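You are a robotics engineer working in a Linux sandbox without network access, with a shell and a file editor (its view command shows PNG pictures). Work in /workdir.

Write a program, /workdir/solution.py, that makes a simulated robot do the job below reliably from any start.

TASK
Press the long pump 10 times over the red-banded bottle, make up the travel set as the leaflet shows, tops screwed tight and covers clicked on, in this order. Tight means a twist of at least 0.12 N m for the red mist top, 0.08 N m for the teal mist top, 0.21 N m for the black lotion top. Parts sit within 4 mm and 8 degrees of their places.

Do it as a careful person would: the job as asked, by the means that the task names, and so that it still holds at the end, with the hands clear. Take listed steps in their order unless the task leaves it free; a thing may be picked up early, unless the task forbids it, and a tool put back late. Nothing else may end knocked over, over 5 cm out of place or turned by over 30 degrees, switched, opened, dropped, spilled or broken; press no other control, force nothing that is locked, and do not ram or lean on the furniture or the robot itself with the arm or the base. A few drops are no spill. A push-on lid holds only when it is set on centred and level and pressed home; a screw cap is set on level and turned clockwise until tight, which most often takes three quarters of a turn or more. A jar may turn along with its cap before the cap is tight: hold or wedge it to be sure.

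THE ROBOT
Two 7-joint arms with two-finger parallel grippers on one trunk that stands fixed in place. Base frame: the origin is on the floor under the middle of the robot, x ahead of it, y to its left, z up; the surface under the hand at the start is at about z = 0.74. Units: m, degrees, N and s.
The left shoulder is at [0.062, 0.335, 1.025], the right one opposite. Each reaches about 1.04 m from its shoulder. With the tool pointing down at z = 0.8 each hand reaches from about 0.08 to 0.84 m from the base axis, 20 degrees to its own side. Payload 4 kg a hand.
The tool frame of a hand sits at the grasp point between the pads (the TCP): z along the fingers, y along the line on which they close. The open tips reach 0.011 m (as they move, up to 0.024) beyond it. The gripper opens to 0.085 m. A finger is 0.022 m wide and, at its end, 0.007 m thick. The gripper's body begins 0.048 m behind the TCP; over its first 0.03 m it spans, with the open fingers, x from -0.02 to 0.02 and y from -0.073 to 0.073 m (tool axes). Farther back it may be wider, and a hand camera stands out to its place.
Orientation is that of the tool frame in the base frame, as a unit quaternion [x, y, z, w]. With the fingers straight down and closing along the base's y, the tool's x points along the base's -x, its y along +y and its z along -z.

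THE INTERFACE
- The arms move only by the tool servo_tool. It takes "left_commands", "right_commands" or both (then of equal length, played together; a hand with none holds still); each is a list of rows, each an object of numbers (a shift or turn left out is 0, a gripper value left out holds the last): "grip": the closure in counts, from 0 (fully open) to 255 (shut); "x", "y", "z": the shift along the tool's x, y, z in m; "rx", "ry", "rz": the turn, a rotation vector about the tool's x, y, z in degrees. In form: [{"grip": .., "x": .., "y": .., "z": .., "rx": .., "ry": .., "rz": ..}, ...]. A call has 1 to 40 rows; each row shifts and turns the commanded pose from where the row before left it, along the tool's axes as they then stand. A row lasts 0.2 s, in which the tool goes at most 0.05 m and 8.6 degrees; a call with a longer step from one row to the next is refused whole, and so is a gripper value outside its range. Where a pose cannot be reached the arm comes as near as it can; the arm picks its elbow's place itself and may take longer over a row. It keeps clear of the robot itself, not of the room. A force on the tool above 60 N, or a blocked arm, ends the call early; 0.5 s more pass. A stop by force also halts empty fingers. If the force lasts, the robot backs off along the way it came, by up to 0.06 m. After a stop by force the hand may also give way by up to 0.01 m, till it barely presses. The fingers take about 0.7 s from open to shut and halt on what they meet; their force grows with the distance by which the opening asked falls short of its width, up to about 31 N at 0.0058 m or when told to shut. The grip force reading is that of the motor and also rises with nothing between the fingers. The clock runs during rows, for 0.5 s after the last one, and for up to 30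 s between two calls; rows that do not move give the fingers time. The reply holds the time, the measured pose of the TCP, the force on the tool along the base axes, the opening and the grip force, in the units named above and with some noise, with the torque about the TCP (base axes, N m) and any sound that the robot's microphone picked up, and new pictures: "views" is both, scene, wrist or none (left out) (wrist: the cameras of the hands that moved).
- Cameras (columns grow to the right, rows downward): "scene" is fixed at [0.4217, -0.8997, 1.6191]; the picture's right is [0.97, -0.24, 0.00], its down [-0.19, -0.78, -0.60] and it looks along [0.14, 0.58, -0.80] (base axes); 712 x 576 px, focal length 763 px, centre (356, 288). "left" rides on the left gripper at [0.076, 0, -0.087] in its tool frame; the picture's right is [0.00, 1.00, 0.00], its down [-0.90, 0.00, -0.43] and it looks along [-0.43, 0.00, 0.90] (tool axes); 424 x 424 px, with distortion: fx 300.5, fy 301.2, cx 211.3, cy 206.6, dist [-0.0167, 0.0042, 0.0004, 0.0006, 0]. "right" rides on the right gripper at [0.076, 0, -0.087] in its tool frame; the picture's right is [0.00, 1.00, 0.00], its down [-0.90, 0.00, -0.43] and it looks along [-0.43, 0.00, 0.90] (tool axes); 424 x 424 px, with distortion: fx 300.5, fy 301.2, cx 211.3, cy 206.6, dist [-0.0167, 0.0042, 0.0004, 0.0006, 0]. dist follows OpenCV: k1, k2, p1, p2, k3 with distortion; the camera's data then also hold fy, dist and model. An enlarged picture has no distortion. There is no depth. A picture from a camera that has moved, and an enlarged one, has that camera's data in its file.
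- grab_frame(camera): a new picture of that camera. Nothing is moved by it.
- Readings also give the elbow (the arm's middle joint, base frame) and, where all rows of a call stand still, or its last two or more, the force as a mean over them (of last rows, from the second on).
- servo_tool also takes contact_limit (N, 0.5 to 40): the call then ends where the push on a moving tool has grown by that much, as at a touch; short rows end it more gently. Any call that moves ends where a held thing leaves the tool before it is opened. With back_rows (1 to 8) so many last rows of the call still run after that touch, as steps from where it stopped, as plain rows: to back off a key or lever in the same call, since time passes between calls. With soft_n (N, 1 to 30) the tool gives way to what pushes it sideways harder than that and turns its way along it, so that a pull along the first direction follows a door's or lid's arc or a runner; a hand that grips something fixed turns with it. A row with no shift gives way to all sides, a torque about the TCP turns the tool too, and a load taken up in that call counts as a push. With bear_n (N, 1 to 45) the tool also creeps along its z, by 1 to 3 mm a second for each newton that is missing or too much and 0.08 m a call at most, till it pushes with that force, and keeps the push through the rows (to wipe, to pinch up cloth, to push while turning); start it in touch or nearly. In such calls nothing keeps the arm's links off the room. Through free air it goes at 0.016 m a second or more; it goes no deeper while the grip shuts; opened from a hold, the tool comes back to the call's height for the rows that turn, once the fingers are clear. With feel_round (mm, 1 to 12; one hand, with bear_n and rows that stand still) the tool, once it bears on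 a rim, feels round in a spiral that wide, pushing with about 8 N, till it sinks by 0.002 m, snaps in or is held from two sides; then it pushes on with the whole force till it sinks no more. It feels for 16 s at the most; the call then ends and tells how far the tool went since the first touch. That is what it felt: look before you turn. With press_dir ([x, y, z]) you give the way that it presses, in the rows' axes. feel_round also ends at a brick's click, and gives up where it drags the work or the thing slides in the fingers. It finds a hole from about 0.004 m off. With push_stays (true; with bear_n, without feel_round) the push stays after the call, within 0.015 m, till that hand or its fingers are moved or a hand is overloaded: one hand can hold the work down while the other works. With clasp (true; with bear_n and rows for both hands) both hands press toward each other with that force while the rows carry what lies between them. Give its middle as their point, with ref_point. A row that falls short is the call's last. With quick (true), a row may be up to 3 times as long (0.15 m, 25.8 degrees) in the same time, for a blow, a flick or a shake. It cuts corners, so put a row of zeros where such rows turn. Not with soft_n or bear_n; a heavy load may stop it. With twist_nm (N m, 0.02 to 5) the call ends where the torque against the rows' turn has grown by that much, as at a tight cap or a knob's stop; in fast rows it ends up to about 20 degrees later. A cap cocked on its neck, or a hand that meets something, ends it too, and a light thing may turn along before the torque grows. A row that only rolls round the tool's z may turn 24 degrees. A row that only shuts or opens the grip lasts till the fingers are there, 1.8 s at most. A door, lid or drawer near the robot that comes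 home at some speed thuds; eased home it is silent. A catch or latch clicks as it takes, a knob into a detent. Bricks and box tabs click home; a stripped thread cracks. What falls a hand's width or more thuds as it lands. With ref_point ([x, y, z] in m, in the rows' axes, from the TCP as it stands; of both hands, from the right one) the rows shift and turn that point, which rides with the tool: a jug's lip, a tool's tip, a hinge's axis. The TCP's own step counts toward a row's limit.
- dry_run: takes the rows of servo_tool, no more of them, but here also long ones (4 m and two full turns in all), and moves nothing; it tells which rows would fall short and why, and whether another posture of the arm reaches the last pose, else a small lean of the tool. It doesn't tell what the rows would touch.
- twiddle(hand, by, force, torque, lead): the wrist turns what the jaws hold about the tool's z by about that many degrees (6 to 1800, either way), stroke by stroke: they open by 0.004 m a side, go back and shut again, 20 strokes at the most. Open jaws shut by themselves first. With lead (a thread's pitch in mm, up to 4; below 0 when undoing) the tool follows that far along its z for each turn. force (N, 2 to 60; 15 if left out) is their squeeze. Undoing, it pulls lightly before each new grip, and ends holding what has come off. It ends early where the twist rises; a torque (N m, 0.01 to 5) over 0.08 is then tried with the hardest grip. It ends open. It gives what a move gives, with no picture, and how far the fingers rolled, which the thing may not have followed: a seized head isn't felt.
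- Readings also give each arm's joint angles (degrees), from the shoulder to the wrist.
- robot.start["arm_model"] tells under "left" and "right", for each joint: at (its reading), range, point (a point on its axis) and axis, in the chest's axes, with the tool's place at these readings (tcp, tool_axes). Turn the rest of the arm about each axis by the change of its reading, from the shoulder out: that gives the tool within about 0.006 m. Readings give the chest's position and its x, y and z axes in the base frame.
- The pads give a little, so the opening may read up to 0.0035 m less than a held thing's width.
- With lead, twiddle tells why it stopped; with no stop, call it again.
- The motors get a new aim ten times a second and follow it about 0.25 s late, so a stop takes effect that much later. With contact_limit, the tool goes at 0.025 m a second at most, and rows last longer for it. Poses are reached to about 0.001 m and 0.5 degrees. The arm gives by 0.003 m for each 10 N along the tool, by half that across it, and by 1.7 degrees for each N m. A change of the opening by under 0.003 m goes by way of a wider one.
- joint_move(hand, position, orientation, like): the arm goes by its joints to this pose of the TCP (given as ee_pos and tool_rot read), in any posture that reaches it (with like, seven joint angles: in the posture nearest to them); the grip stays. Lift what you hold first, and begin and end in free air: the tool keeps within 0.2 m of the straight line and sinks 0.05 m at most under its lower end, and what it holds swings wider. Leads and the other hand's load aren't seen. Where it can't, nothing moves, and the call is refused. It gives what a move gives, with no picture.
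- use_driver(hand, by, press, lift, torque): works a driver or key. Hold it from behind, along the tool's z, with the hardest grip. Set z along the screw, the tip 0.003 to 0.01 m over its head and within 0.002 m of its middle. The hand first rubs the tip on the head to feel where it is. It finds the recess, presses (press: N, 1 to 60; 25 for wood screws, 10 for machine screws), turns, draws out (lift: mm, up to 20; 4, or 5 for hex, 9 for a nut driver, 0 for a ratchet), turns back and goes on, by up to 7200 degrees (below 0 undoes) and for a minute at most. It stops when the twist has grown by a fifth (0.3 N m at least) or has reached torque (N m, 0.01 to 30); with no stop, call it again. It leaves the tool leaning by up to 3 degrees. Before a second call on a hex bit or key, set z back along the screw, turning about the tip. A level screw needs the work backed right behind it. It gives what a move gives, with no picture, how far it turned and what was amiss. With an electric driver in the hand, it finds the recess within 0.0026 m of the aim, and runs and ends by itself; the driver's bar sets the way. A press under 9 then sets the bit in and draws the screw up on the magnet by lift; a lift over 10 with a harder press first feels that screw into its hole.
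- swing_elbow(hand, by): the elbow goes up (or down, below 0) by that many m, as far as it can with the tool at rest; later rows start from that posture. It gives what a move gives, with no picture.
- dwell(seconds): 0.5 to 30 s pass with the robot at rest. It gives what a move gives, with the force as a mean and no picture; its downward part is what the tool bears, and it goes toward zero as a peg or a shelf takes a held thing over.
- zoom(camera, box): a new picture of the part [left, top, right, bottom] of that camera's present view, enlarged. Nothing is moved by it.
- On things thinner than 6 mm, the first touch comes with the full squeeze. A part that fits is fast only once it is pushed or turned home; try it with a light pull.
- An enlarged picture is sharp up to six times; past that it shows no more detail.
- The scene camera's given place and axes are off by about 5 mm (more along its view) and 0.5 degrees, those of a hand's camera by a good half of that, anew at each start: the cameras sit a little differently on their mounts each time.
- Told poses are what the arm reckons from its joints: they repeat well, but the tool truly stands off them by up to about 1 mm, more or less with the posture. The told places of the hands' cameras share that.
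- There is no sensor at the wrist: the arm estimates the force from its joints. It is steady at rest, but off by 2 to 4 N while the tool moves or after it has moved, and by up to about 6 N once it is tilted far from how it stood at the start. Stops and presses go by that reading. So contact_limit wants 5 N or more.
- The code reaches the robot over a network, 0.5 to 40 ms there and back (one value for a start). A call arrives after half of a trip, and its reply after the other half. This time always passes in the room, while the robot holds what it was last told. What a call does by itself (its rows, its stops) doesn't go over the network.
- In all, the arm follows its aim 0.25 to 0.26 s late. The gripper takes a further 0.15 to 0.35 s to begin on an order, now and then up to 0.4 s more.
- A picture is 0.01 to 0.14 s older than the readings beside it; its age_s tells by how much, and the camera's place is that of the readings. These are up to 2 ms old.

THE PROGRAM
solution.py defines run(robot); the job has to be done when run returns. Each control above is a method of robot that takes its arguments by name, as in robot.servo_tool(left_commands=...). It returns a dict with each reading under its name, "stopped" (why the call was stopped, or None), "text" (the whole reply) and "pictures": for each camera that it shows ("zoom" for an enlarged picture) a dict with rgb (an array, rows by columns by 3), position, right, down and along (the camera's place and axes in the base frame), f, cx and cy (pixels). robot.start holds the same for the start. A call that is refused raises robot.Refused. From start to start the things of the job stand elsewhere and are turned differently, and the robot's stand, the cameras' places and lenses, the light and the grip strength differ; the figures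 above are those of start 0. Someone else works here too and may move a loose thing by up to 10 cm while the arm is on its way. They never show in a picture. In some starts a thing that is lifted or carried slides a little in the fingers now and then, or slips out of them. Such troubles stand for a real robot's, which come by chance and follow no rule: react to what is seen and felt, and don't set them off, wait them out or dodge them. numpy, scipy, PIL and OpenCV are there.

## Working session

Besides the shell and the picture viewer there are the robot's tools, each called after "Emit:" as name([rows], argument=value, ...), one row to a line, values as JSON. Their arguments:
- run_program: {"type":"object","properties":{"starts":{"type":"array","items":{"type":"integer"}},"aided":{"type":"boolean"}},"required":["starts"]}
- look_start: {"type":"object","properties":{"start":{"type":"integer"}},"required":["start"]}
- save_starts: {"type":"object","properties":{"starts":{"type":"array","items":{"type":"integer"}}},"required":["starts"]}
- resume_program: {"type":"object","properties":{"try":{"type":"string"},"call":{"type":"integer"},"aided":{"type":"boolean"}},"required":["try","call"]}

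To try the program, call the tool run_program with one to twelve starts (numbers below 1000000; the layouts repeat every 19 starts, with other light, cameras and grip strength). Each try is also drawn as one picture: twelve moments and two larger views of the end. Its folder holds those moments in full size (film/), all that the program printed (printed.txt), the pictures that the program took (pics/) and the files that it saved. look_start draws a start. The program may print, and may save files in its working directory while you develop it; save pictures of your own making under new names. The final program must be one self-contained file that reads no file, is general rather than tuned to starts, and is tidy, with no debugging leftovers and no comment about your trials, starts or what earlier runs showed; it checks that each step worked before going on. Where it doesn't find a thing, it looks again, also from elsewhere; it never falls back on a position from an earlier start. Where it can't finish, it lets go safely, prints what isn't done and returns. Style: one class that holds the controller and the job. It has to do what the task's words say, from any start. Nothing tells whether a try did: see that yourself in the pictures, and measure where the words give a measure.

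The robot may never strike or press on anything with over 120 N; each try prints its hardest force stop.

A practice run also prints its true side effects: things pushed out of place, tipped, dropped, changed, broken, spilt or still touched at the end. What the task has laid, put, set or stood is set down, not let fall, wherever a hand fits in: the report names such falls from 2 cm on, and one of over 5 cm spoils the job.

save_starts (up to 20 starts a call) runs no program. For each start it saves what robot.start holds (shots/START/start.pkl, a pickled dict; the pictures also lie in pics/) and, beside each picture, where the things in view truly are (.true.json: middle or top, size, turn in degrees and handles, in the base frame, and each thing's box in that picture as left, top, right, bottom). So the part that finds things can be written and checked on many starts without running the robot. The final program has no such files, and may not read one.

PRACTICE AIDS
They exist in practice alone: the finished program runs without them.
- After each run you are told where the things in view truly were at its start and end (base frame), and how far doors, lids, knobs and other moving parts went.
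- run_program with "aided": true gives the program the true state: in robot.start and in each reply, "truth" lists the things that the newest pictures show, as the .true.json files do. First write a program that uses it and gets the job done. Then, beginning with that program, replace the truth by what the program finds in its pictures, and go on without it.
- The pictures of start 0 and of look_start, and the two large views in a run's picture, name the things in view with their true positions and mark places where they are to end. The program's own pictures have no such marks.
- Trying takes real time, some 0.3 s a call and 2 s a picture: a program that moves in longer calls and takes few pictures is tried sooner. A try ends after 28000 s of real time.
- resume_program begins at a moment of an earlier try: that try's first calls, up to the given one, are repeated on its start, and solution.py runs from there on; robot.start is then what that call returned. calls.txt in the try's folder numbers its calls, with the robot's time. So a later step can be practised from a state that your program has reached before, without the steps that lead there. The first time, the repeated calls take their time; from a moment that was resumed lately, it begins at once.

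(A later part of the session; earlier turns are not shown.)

```bash
cd /workdir && ls && cat dev/base.py && cat dev/e8.py && cat dev/kin.py && cat camu.py tt.py last.sh mk.sh mont.py
```

```text
__pycache__
camu.py
dev
last.sh
mk.sh
mont.py
pics
runs
shots
solution.py
start0
tt.py
v
import numpy as np, cv2, time, pickle
from scipy.spatial.transform import Rotation as Rot
np.set_printoptions(precision=4, suppress=True, linewidth=200)
def down(yaw, pitch=0.0):
    """tool pointing down; yaw 0: camera on the -x side. pitch>0 leans the fingers forward (away from the camera side)"""
    return Rot.from_euler('z', yaw, degrees=True) * Rot.from_euler('y', -pitch, degrees=True) * Rot.from_quat([0, 1, 0, 0])
def cam_pose(target, dist, yaw, elev):
    """tool pose so that the camera looks at target from dist, with elev degrees below the horizontal"""
    R = down(yaw, 90-elev-25.4)
    along = R.apply([-0.429, 0, 0.903])
    c = np.asarray(target) - dist*along
    return c - R.apply([0.076, 0, -0.087]), R
class Dev:
    def __init__(s, robot):
        s.r = robot; s.last = dict(robot.start); s.T = {}; s.upd(robot.start); s.log=[]; s.cams=dict(robot.start.get('pictures') or {})
    def upd(s, r):
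        s.last.update({k:v for k,v in r.items() if k!='pictures'})
        seen={}
        for t in r.get('truth') or []: s.T[t['name']] = t
        return r
    def pose(s, h):
        return np.array(s.last[h+'_ee_pos']), Rot.from_quat(s.last[h+'_tool_rot'])
    def rows(s, h, p, R, v=0.04, w=8.0, grip=None, start=None):
        p0, R0 = start or s.pose(h)
        if R is None: R = R0
        rv = (R0.inv()*R).as_rotvec()
        n = int(max(np.ceil(np.linalg.norm(p-p0)/v), np.ceil(np.degrees(np.linalg.norm(rv))/w), 1))
        out=[]
        for i in range(n):
            Ri = R0*Rot.from_rotvec(rv*i/n)
            d = Ri.inv().apply((p-p0)/n); a = np.degrees(rv/n)
            row = dict(zip(['x','y','z','rx','ry','rz'], map(float, list(d)+list(a))))
            if grip is not None: row['grip']=grip
            out.append(row)
        return out
    def servo(s, h, rows, **kw):
        for i in range(0,len(rows),40):
            r = s.upd(s.r.servo_tool(**{h+'_commands': rows[i:i+40]}, **kw))
            if r['stopped']: break
        return r
    def go(s, h, p, R=None, v=0.04, w=8.0, grip=None, tag='', **kw):
        p=np.array(p,float)
        r = s.servo(h, s.rows(h, p, R, v, w, grip), **kw)
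        s.show(h, tag+' go', p)
        return r
    def show(s,h,tag,p=None):
        r=s.last
        print('%6.1f'%r['clock'], h[0], tag, np.array(r[h+'_ee_pos']), '' if p is None else 'err %s'%((np.array(r[h+'_ee_pos'])-p)*1000).round(1), 'F',r[h+'_contact_force'], 'T', r[h+'_ft_torque'], 'gap',r[h+'_finger_gap'], r[h+'_gripper_force'], 'j', np.round(r[h+'_joint angles']).astype(int).tolist(), (r['stopped'] or '')[:70])
    def grip(s,h,g):
        r=s.servo(h,[{'grip':g}]); s.show(h,'grip %s'%g); return r
    def pic(s,c):
        s.cams[c]=s.upd(s.r.grab_frame(camera=c))['pictures'][c]; return s.cams[c]
    def zoom(s,c,box):
        return s.upd(s.r.zoom(camera=c,box=[int(b) for b in box]))['pictures']['zoom']
    def zoom_at(s,c,P,size):
        if c not in s.cams: s.pic(c)
        if c=='scene': cam=s.cams['scene']; pos=cam['position']; M=np.array([cam['right'],cam['down'],cam['along']])
        else:
            cam=s.cams[c]; p,R=s.pose(c); pos=p+R.apply([0.076,0,-0.087]); M=R.apply([[0,1,0],[-0.903,0,-0.429],[-0.429,0,0.903]])
        q=M@(np.asarray(P)-pos); u=cam['f']*q[0]/q[2]+cam['cx']; v=cam['f']*q[1]/q[2]+cam['cy']; h=cam['f']*size/q[2]/2
        H,W=cam['rgb'].shape[:2]
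        return s.zoom(c,[max(u-h,0),max(v-h,0),min(u+h,W),min(v+h,H)])
    def at(s,n): return np.array(s.T[n]['centre'])
    def fix(s,h,p,R=None,tag='',**kw):
        r=s.servo(h,s.rows(h,np.array(p,float),R,**kw)+[{}])
        for i in range(2):
            pp,RR=s.pose(h)
            if np.linalg.norm(pp-p)<0.0005 or r['stopped']: break
            r=s.servo(h,s.rows(h,np.array(p,float),R)+[{}])
        s.show(h,tag+' fix',np.array(p)); return r
    def jm(s,h,p,R,like=None):
        r=s.upd(s.r.joint_move(hand=h,position=[float(x) for x in p],orientation=[float(x) for x in R.as_quat()],**({'like':like} if like else {}))); s.show(h,'jm',np.array(p)); return r
def extra(r): return [l for l in r['text'].split('\n') if not l.startswith(('left_','right_','chest','clock','right joints','left joints'))]
def st(d,*ns):
    return ' | '.join('%s %s yaw %s tilt %s z %s'%(n[:8],d.T[n]['centre'],d.T[n].get('yaw'),d.T[n].get('tilt'),d.T[n].get('foot_top_z',d.T[n].get('now'))) for n in ns if n in d.T)
def hole(d,i):
    c=d.T['bamboo caddy']; a=np.radians(c['yaw']); return np.array(c['centre'][:2])+[-0.075,-0.027,0.021,0.073][i]*np.array([np.cos(a),np.sin(a)])
import builtins
_log=open('log.txt','w')
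def print(*a):
    builtins.print(*a,file=_log,flush=True)
def yaw_of(R):
    y=R.apply([0,1,0]); return np.degrees(np.arctan2(y[1],y[0]))-90
def yrows(d,h,p1,yaw1,pitch1,n=None):
    p0,R0=d.pose(h); R1=down(yaw1,pitch1); y0=yaw_of(R0)
    sh=np.array([0.062,0.335 if h=='left' else -0.335]); az=np.degrees(np.arctan2(p0[1]-sh[1],p0[0]-sh[0])); j7=d.last[h+'_joint angles'][6]
    guess=az+180+(j7 if h=='right' else -j7); y0+=360*round((guess-y0)/360)
    dy=yaw1-y0; rest=(R0.inv()*Rot.from_euler('z',-dy,degrees=True)*R1).as_rotvec()
    n=n or int(max(np.ceil(np.linalg.norm(p1-p0)/0.048),np.ceil(np.hypot(dy,np.degrees(np.linalg.norm(rest)))/8.3),1))
    out=[];Rp=R0
    for i in range(1,n+1):
        Ri=Rot.from_euler('z',dy*i/n,degrees=True)*R0*Rot.from_rotvec(rest*i/n)
        out.append(dict(zip(['x','y','z','rx','ry','rz'],map(float,list(Rp.inv().apply((p1-p0)/n))+list(np.degrees((Rp.inv()*Ri).as_rotvec()))))));Rp=Ri
    return out
VIEWS=[([0.36,-0.62,1.04],-15,15),([0.38,-0.36,1.04],20,15),([0.36,-0.12,1.04],60,15),([0.50,-0.42,1.06],90,0),([0.58,-0.70,1.06],100,10),([0.60,-0.50,1.08],170,-10),([0.58,-0.25,1.08],210,-10),([0.45,-0.15,1.06],280,5)]
def run(robot):
    d=Dev(robot); h='right'; out=[]
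    def snap(c,tag=''):
        p=d.pic(c); out.append(dict(cam=c,pic=p,pose=d.pose(c) if c!='scene' else None,truth=dict(d.T),tag=tag))
    d.servo('left',yrows(d,'left',np.array([0.45,0.25,1.08]),120,-65)); d.show('left','park')
    for i,(p,yaw,pitch) in enumerate(VIEWS):
        d.servo(h,yrows(d,h,np.array(p),yaw,pitch)); d.show(h,'view',np.array(p)); snap(h,'survey')
        if i in (0,): snap('scene','survey')
    snap('left','survey')
    d.servo(h,yrows(d,h,np.array([0.45,-0.4,1.06]),40,0))
    for n,size in [('red-banded bottle',0.11),('teal-banded bottle',0.11),('black-banded bottle',0.11),('balm jar',0.08),('bamboo caddy',0.26),('red mist top',0.15),('red cover',0.06),('long pump',0.14)]:
        if n not in d.T: continue
        P=d.at(n); az=np.degrees(np.arctan2(P[1]+0.335,P[0]-0.062))
        if 'top' in n: P=P+[0,0,0.04]
        for yaw in (az+10,az+70):
            dist=0.27 if 'pump' in n else 0.33
            p,R=cam_pose(P,dist,yaw,50)
            p[2]=max(p[2],0.99)
            d.servo(h,yrows(d,h,p,yaw,14.6)); d.show(h,n,p)
            out.append(dict(cam=h,pic=d.zoom_at(h,P,size),pose=d.pose(h),truth=dict(d.T),tag=n))
    pickle.dump(out,open('survey.pkl','wb'))
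class Arm:
    def __init__(s, m, chest):
        s.q0=np.radians(m['at']); s.lim=np.radians(m['range']); s.P=np.array(m['point'])+chest; s.A=np.array(m['axis'],float); s.A/=np.linalg.norm(s.A,axis=1)[:,None]
        s.tcp=np.array(m['tcp'])+chest; s.R=Rot.from_matrix(np.array(m['tool_axes']).T).as_matrix()
    def fk(s,q):
        R=np.eye(3); t=np.zeros(3); P=[];A=[]
        for i in range(7):
            P.append(R@s.P[i]+t); A.append(R@s.A[i])
            Ri=cv2.Rodrigues(s.A[i]*(q[i]-s.q0[i]))[0]
            t=t+R@(s.P[i]-Ri@s.P[i]); R=R@Ri
        return R@s.tcp+t, R@s.R, np.array(P), np.array(A)
    def ik(s,p,R,q,it=80,rest=None):
        q=np.array(q,float); R=R.as_matrix()
        for k in range(it):
            pp,RR,P,A=s.fk(q)
            e=np.r_[p-pp,0.3*cv2.Rodrigues(R@RR.T)[0].ravel()]
            J=np.r_[np.cross(A,pp-P).T,0.3*A.T]
            Ji=J.T@np.linalg.inv(J@J.T+1e-4*np.eye(6))
            dq=Ji@e
            if rest is not None and k<it-15: dq+=(np.eye(7)-Ji@J)@(rest-q)*0.2
            dq*=min(1,0.3/max(np.abs(dq).max(),1e-9))
            q=np.clip(q+dq,s.lim[:,0],s.lim[:,1])
        return q,np.linalg.norm(e)
import json,numpy as np
from PIL import Image
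np.set_printoptions(precision=4,suppress=True,linewidth=200)
def load(f):
    c={k:np.array(v) if isinstance(v,list) else v for k,v in json.load(open(f+'.json')).items()}
    c['rgb']=np.array(Image.open(f+'.png').convert('RGB')); return c
def ray(c,u,v):
    d=c['along']+c['right']*(u-c['cx'])/c['f']+c['down']*(v-c['cy'])/c.get('fy',c['f']); return d/np.linalg.norm(d)
def onz(c,u,v,z):
    d=ray(c,u,v); return c['position']+d*(z-c['position'][2])/d[2]
def tri(*obs):
    A=np.zeros((3,3));b=np.zeros(3)
    for c,u,v in obs:
        d=ray(c,u,v);M=np.eye(3)-np.outer(d,d);A+=M;b+=M@c['position']
    return np.linalg.solve(A,b)
import json,pickle,numpy as np
def truth(s):
    T={}
    for c in ['scene','left','right']:
        for t in json.load(open(f'shots/{s}/pics/000_{c}.true.json'))['things']: T[t['name']]=t
    return T
if __name__=='__main__':
  for s in range(19):
    T=truth(s); S=pickle.load(open(f'shots/{s}/start.pkl','rb'))
    def f(n,y=False):
        if n not in T: return '   --   '
        t=T[n]; return '(%.3f,%.3f'%tuple(t['centre'][:2])+(',%d'%t['yaw'] if y else '')+')'
    p=T['long pump']; d=np.array(p['centre'])-p['handles'][0]
    print(s,'z',T['bamboo caddy']['foot_top_z'][0],'san','(%.3f,%.3f)'%tuple(p['handles'][0][:2]),'spout %.0f'%np.degrees(np.arctan2(d[1],d[0])),'cad',f('bamboo caddy',1),'R',f('red-banded bottle'),'T',f('teal-banded bottle'),'K',f('black-banded bottle'),'jar',f('balm jar'),'rtop',f('red mist top',1),'rc',f('red cover'),'tc',f('teal cover'), 'cam',S['pictures']['scene']['position'].round(2),round(S['pictures']['scene']['f']))
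#!/bin/bash
# last.sh width npics [dir]
D=${3:-$(ls -d runs/* | tail -1)}; date; echo $D; rm -f v/a.png; cat $(find $D -name log.txt) | cut -c1-${1:-230}; cd $D/pics; python3 /workdir/mont.py /workdir/v/a.png 4 ${SZ:-356} $(ls *.png | grep -v ^000 | tail -${2:-8})
#!/bin/bash
cat dev/base.py "$@" > solution.py
import sys,glob
from PIL import Image, ImageDraw
def mont(fs,out,cols=3,size=None,label=True):
    ims=[Image.open(f).convert('RGB') for f in fs]
    if size: ims=[i.resize((size,int(size*i.size[1]/i.size[0])),Image.LANCZOS) for i in ims]
    w=max(i.size[0] for i in ims);h=max(i.size[1] for i in ims)
    W=Image.new('RGB',(w*min(cols,len(ims)),h*((len(ims)+cols-1)//cols)))
    for k,i in enumerate(ims):
        W.paste(i,(w*(k%cols),h*(k//cols)))
        if label: ImageDraw.Draw(W).text((w*(k%cols)+3,h*(k//cols)+3),fs[k].split('/')[-1][:-4],fill=(255,255,0))
    W.save(out)
if __name__=='__main__':
    mont(sys.argv[4:],sys.argv[1],int(sys.argv[2]),int(sys.argv[3]) or None)
```

View /workdir/v/a.png

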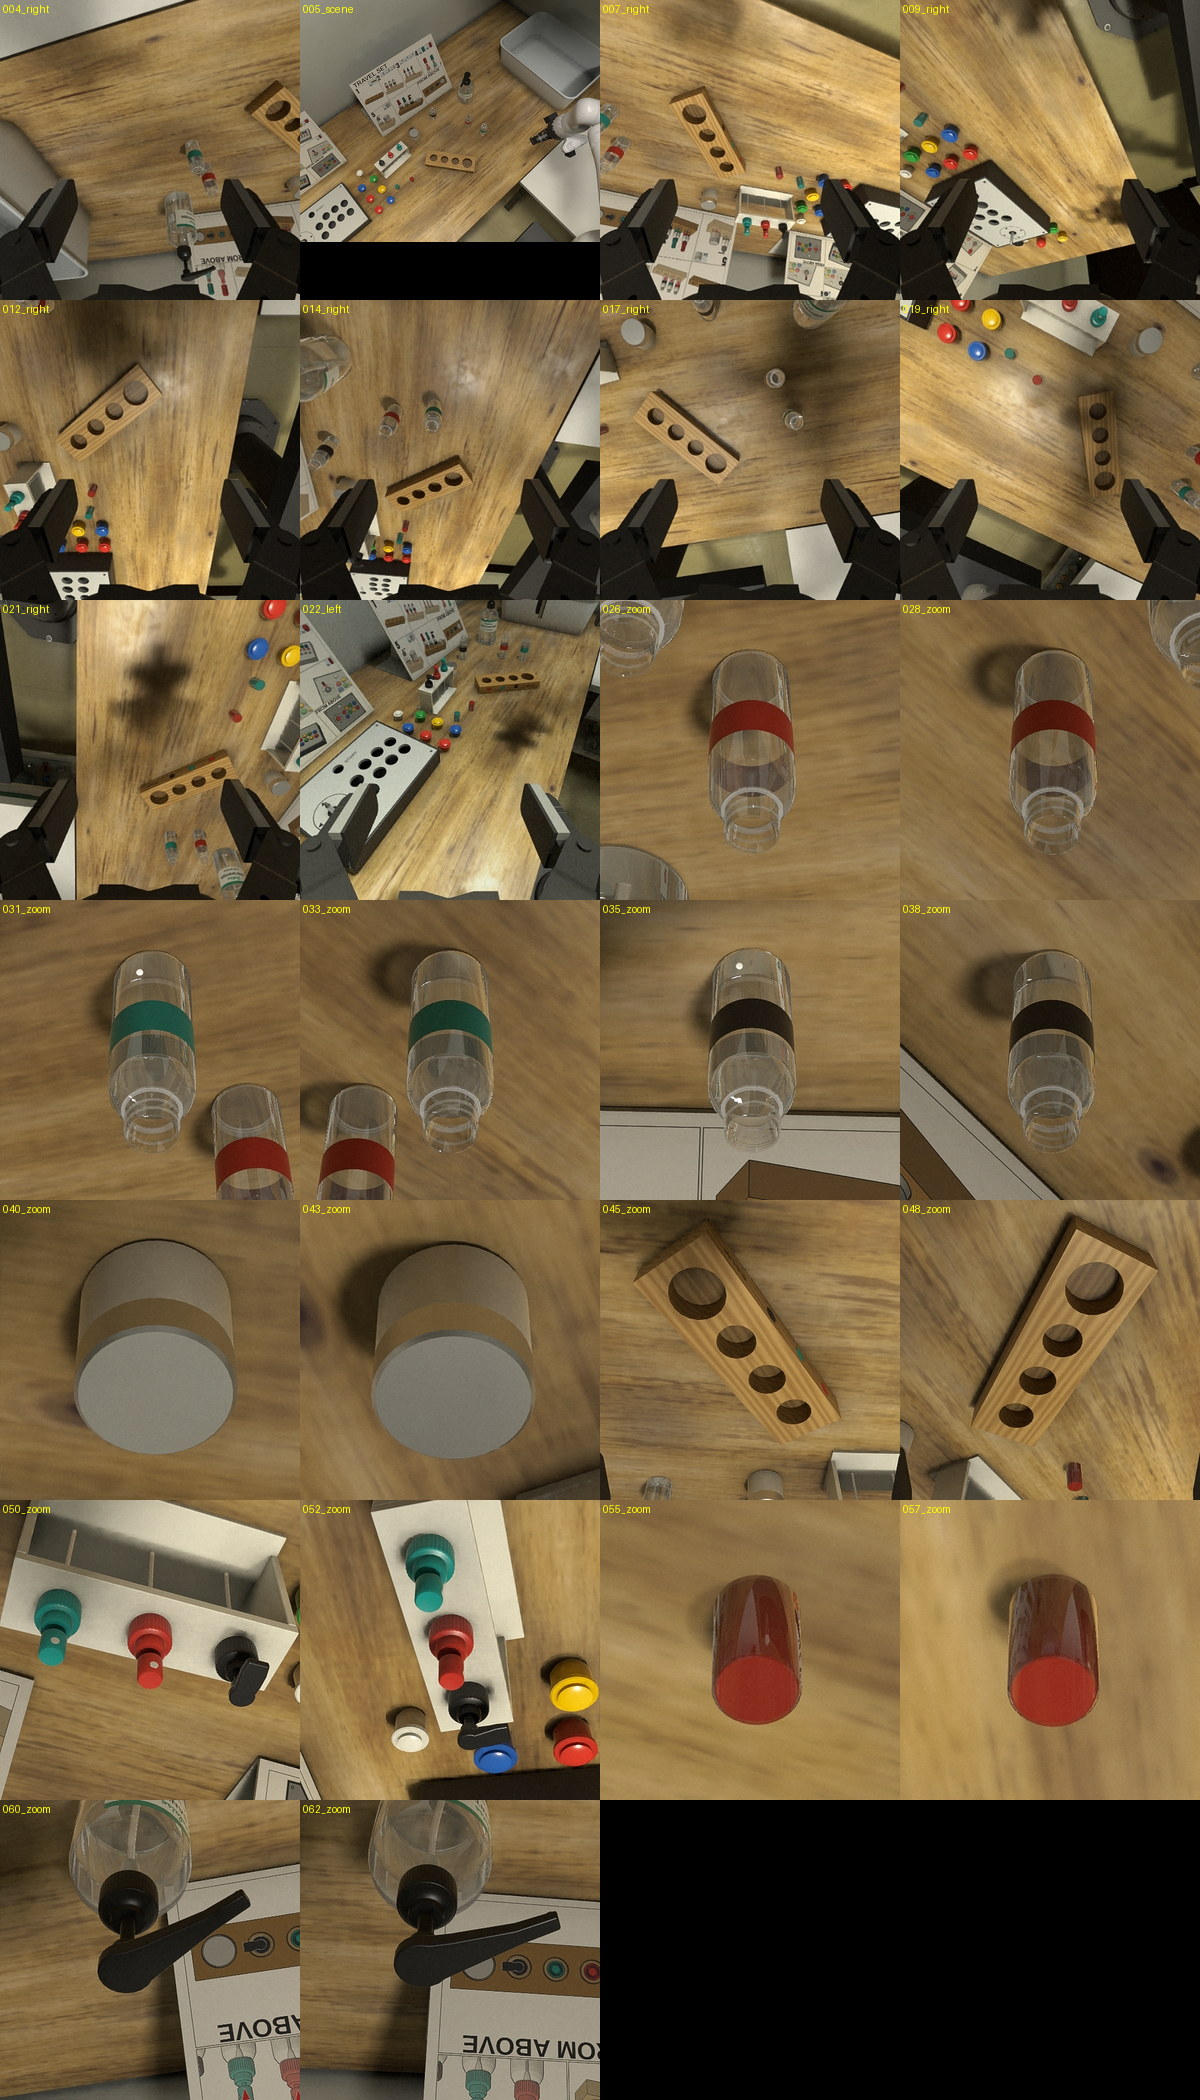

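```bash
cd /workdir && python3 mont.py v/a.png 5 300 $(for i in $(seq 0 18); do echo shots/$i/pics/000_scene.png; done) && python3 tt.py | cut -c1-215; ls runs/012_start4 runs/012_start4/*/ | head -30
```

```text
0 z 0.74 san (0.704,-0.565) spout 118 cad (0.522,-0.209,-113) R (0.561,-0.416) T (0.558,-0.612) K (0.490,-0.431) jar (0.697,-0.321) rtop (0.750,-0.197,175) rc (0.631,-0.186) tc (0.657,-0.123) cam [ 0.42 -0.9   1.62]
1 z 0.74 san (0.692,-0.620) spout 120 cad (0.650,-0.434,153) R (0.459,-0.363) T (0.409,-0.696) K (0.512,-0.671) jar (0.719,-0.110) rtop (0.662,-0.257,174) rc (0.543,-0.244) tc (0.569,-0.181) cam [ 0.34 -1.03  1.55] 
2 z 0.74 san (0.687,-0.566) spout 103 cad (0.514,-0.453,-71) R (0.510,-0.680) T (0.655,-0.399) K (0.509,-0.194) jar (0.732,-0.438) rtop (0.679,-0.193,179) rc (0.559,-0.190) tc (0.581,-0.125) cam [ 0.37 -0.35  1.83] 
3 z 0.74 san (0.803,-0.552) spout 150 cad (0.612,-0.342,-97) R (0.478,-0.535) T (0.464,-0.384) K (0.660,-0.548) jar (0.574,-0.562) rtop (0.724,-0.175,179) rc (0.604,-0.172) tc (0.626,-0.108) cam [ 0.32 -0.3   1.86] 
4 z 0.74 san (0.778,-0.647) spout 111 cad (0.580,-0.372,-141) R (0.666,-0.559) T (0.588,-0.581) K (0.803,-0.462) jar (0.784,-0.334) rtop (0.750,-0.187,-176) rc (0.630,-0.196) tc (0.646,-0.129) cam [ 0.27 -0.08  2.02
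5 z 0.74 san (0.645,-0.567) spout 90 cad (0.613,-0.394,-178) R (0.454,-0.372) T (0.378,-0.336) K (0.309,-0.534) jar (0.538,-0.568) rtop (0.569,-0.240,172) rc (0.450,-0.224) tc (0.479,-0.162) cam [ 0.21 -0.03  2.14] 
6 z 0.74 san (0.749,-0.544) spout 126 cad (0.487,-0.347,120) R (0.486,-0.503) T (0.672,-0.459) K (0.758,-0.406) jar (0.734,-0.693) rtop (0.729,-0.251,168) rc (0.612,-0.227) tc (0.644,-0.168) cam [ 0.36 -0.53  1.86] 
7 z 0.74 san (0.734,-0.686) spout 98 cad (0.613,-0.447,-89) R (0.471,-0.539) T (0.527,-0.559) K (0.609,-0.613) jar (0.721,-0.527) rtop (0.722,-0.308,175) rc (0.603,-0.297) tc (0.629,-0.234) cam [ 0.39 -0.53  1.84] 7
8 z 0.74 san (0.770,-0.529) spout 141 cad (0.611,-0.325,-91) R (0.540,-0.412) T (0.774,-0.286) K (0.478,-0.245) jar (0.719,-0.352) rtop (0.710,-0.164,-179) rc (0.590,-0.165) tc (0.609,-0.100) cam [ 0.43 -0.28  1.83]
9 z 0.74 san (0.691,-0.551) spout 129 cad (0.695,-0.350,-3) R (0.669,-0.656) T (0.565,-0.487) K (0.524,-0.407) jar (0.478,-0.558) rtop (0.677,-0.188,-169) rc (0.559,-0.212) tc (0.566,-0.144) cam [ 0.39 -0.21  1.86] 
10 z 0.74 san (0.752,-0.592) spout 129 cad (0.612,-0.376,-84) R (0.753,-0.369) T (0.502,-0.370) K (0.702,-0.393) jar (0.509,-0.455) rtop (0.701,-0.135,-174) rc (0.582,-0.147) tc (0.595,-0.080) cam [0.2  0.15 1.96] 7
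11 z 0.74 san (0.751,-0.571) spout 90 cad (0.452,-0.343,160) R (0.613,-0.443) T (0.535,-0.582) K (0.789,-0.373) jar (0.512,-0.113) rtop (0.721,-0.197,177) rc (0.601,-0.190) tc (0.625,-0.126) cam [ 0.37 -0.34  1.87] 
12 z 0.74 san (0.693,-0.589) spout 107 cad (0.514,-0.576,-177) R (0.442,-0.252) T (0.645,-0.479) K (0.389,-0.424) jar (0.505,-0.350) rtop (0.630,-0.237,175) rc (0.510,-0.226) tc (0.536,-0.163) cam [ 0.34 -0.34  1.85
13 z 0.74 san (0.646,-0.628) spout 155 cad (0.359,-0.437,-48) R (0.555,-0.488) T (0.572,-0.313) K (0.629,-0.392) jar (0.622,-0.482) rtop (0.644,-0.220,-169) rc (0.527,-0.243) tc (0.534,-0.175) cam [ 0.24 -0.23  1.84
14 z 0.74 san (0.694,-0.688) spout 120 cad (0.561,-0.411,99) R (0.491,-0.744) T (0.443,-0.477) K (0.611,-0.577) jar (0.424,-0.403) rtop (0.665,-0.271,180) rc (0.545,-0.270) tc (0.566,-0.205) cam [ 0.33 -0.31  1.85] 
15 z 0.74 san (0.750,-0.572) spout 129 cad (0.685,-0.357,-168) R (0.673,-0.451) T (0.485,-0.525) K (0.491,-0.418) jar (0.439,-0.342) rtop (0.629,-0.172,-163) rc (0.514,-0.208) tc (0.514,-0.140) cam [ 0.37 -0.15  1.8
16 z 0.74 san (0.674,-0.519) spout 115 cad (0.480,-0.321,-135) R (0.529,-0.569) T (0.643,-0.303) K (0.719,-0.399) jar (0.705,-0.309) rtop (0.670,-0.165,180) rc (0.550,-0.165) tc (0.570,-0.100) cam [ 0.31 -0.05  1.78
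17 z 0.74 san (0.740,-0.567) spout 94 cad (0.528,-0.332,-112) R (0.611,-0.562) T (0.741,-0.266) K (0.566,-0.506) jar (0.664,-0.397) rtop (0.678,-0.146,-179) rc (0.558,-0.148) tc (0.577,-0.082) cam [ 0.37 -0.23  1.83
18 z 0.74 san (0.703,-0.610) spout 135 cad (0.532,-0.426,89) R (0.621,-0.376) T (0.535,-0.617) K (0.719,-0.341) jar (0.674,-0.499) rtop (0.652,-0.200,178) rc (0.532,-0.196) tc (0.554,-0.132) cam [ 0.33 -0.09  1.82] 
runs/012_start4:
calls.txt
film
film.png
log.txt
pics
printed.txt
solution.py
survey.pkl

runs/012_start4/film/:
00_0s.png
01_7s.png
02_8s.png
03_14s.png
04_20s.png
05_32s.png
06_46s.png
07_51s.png
08_57s.png
09_64s.png
10_70s.png
11_72s.png

runs/012_start4/pics/:
000_left.json
000_left.png
000_right.json
000_right.png
000_scene.json
```

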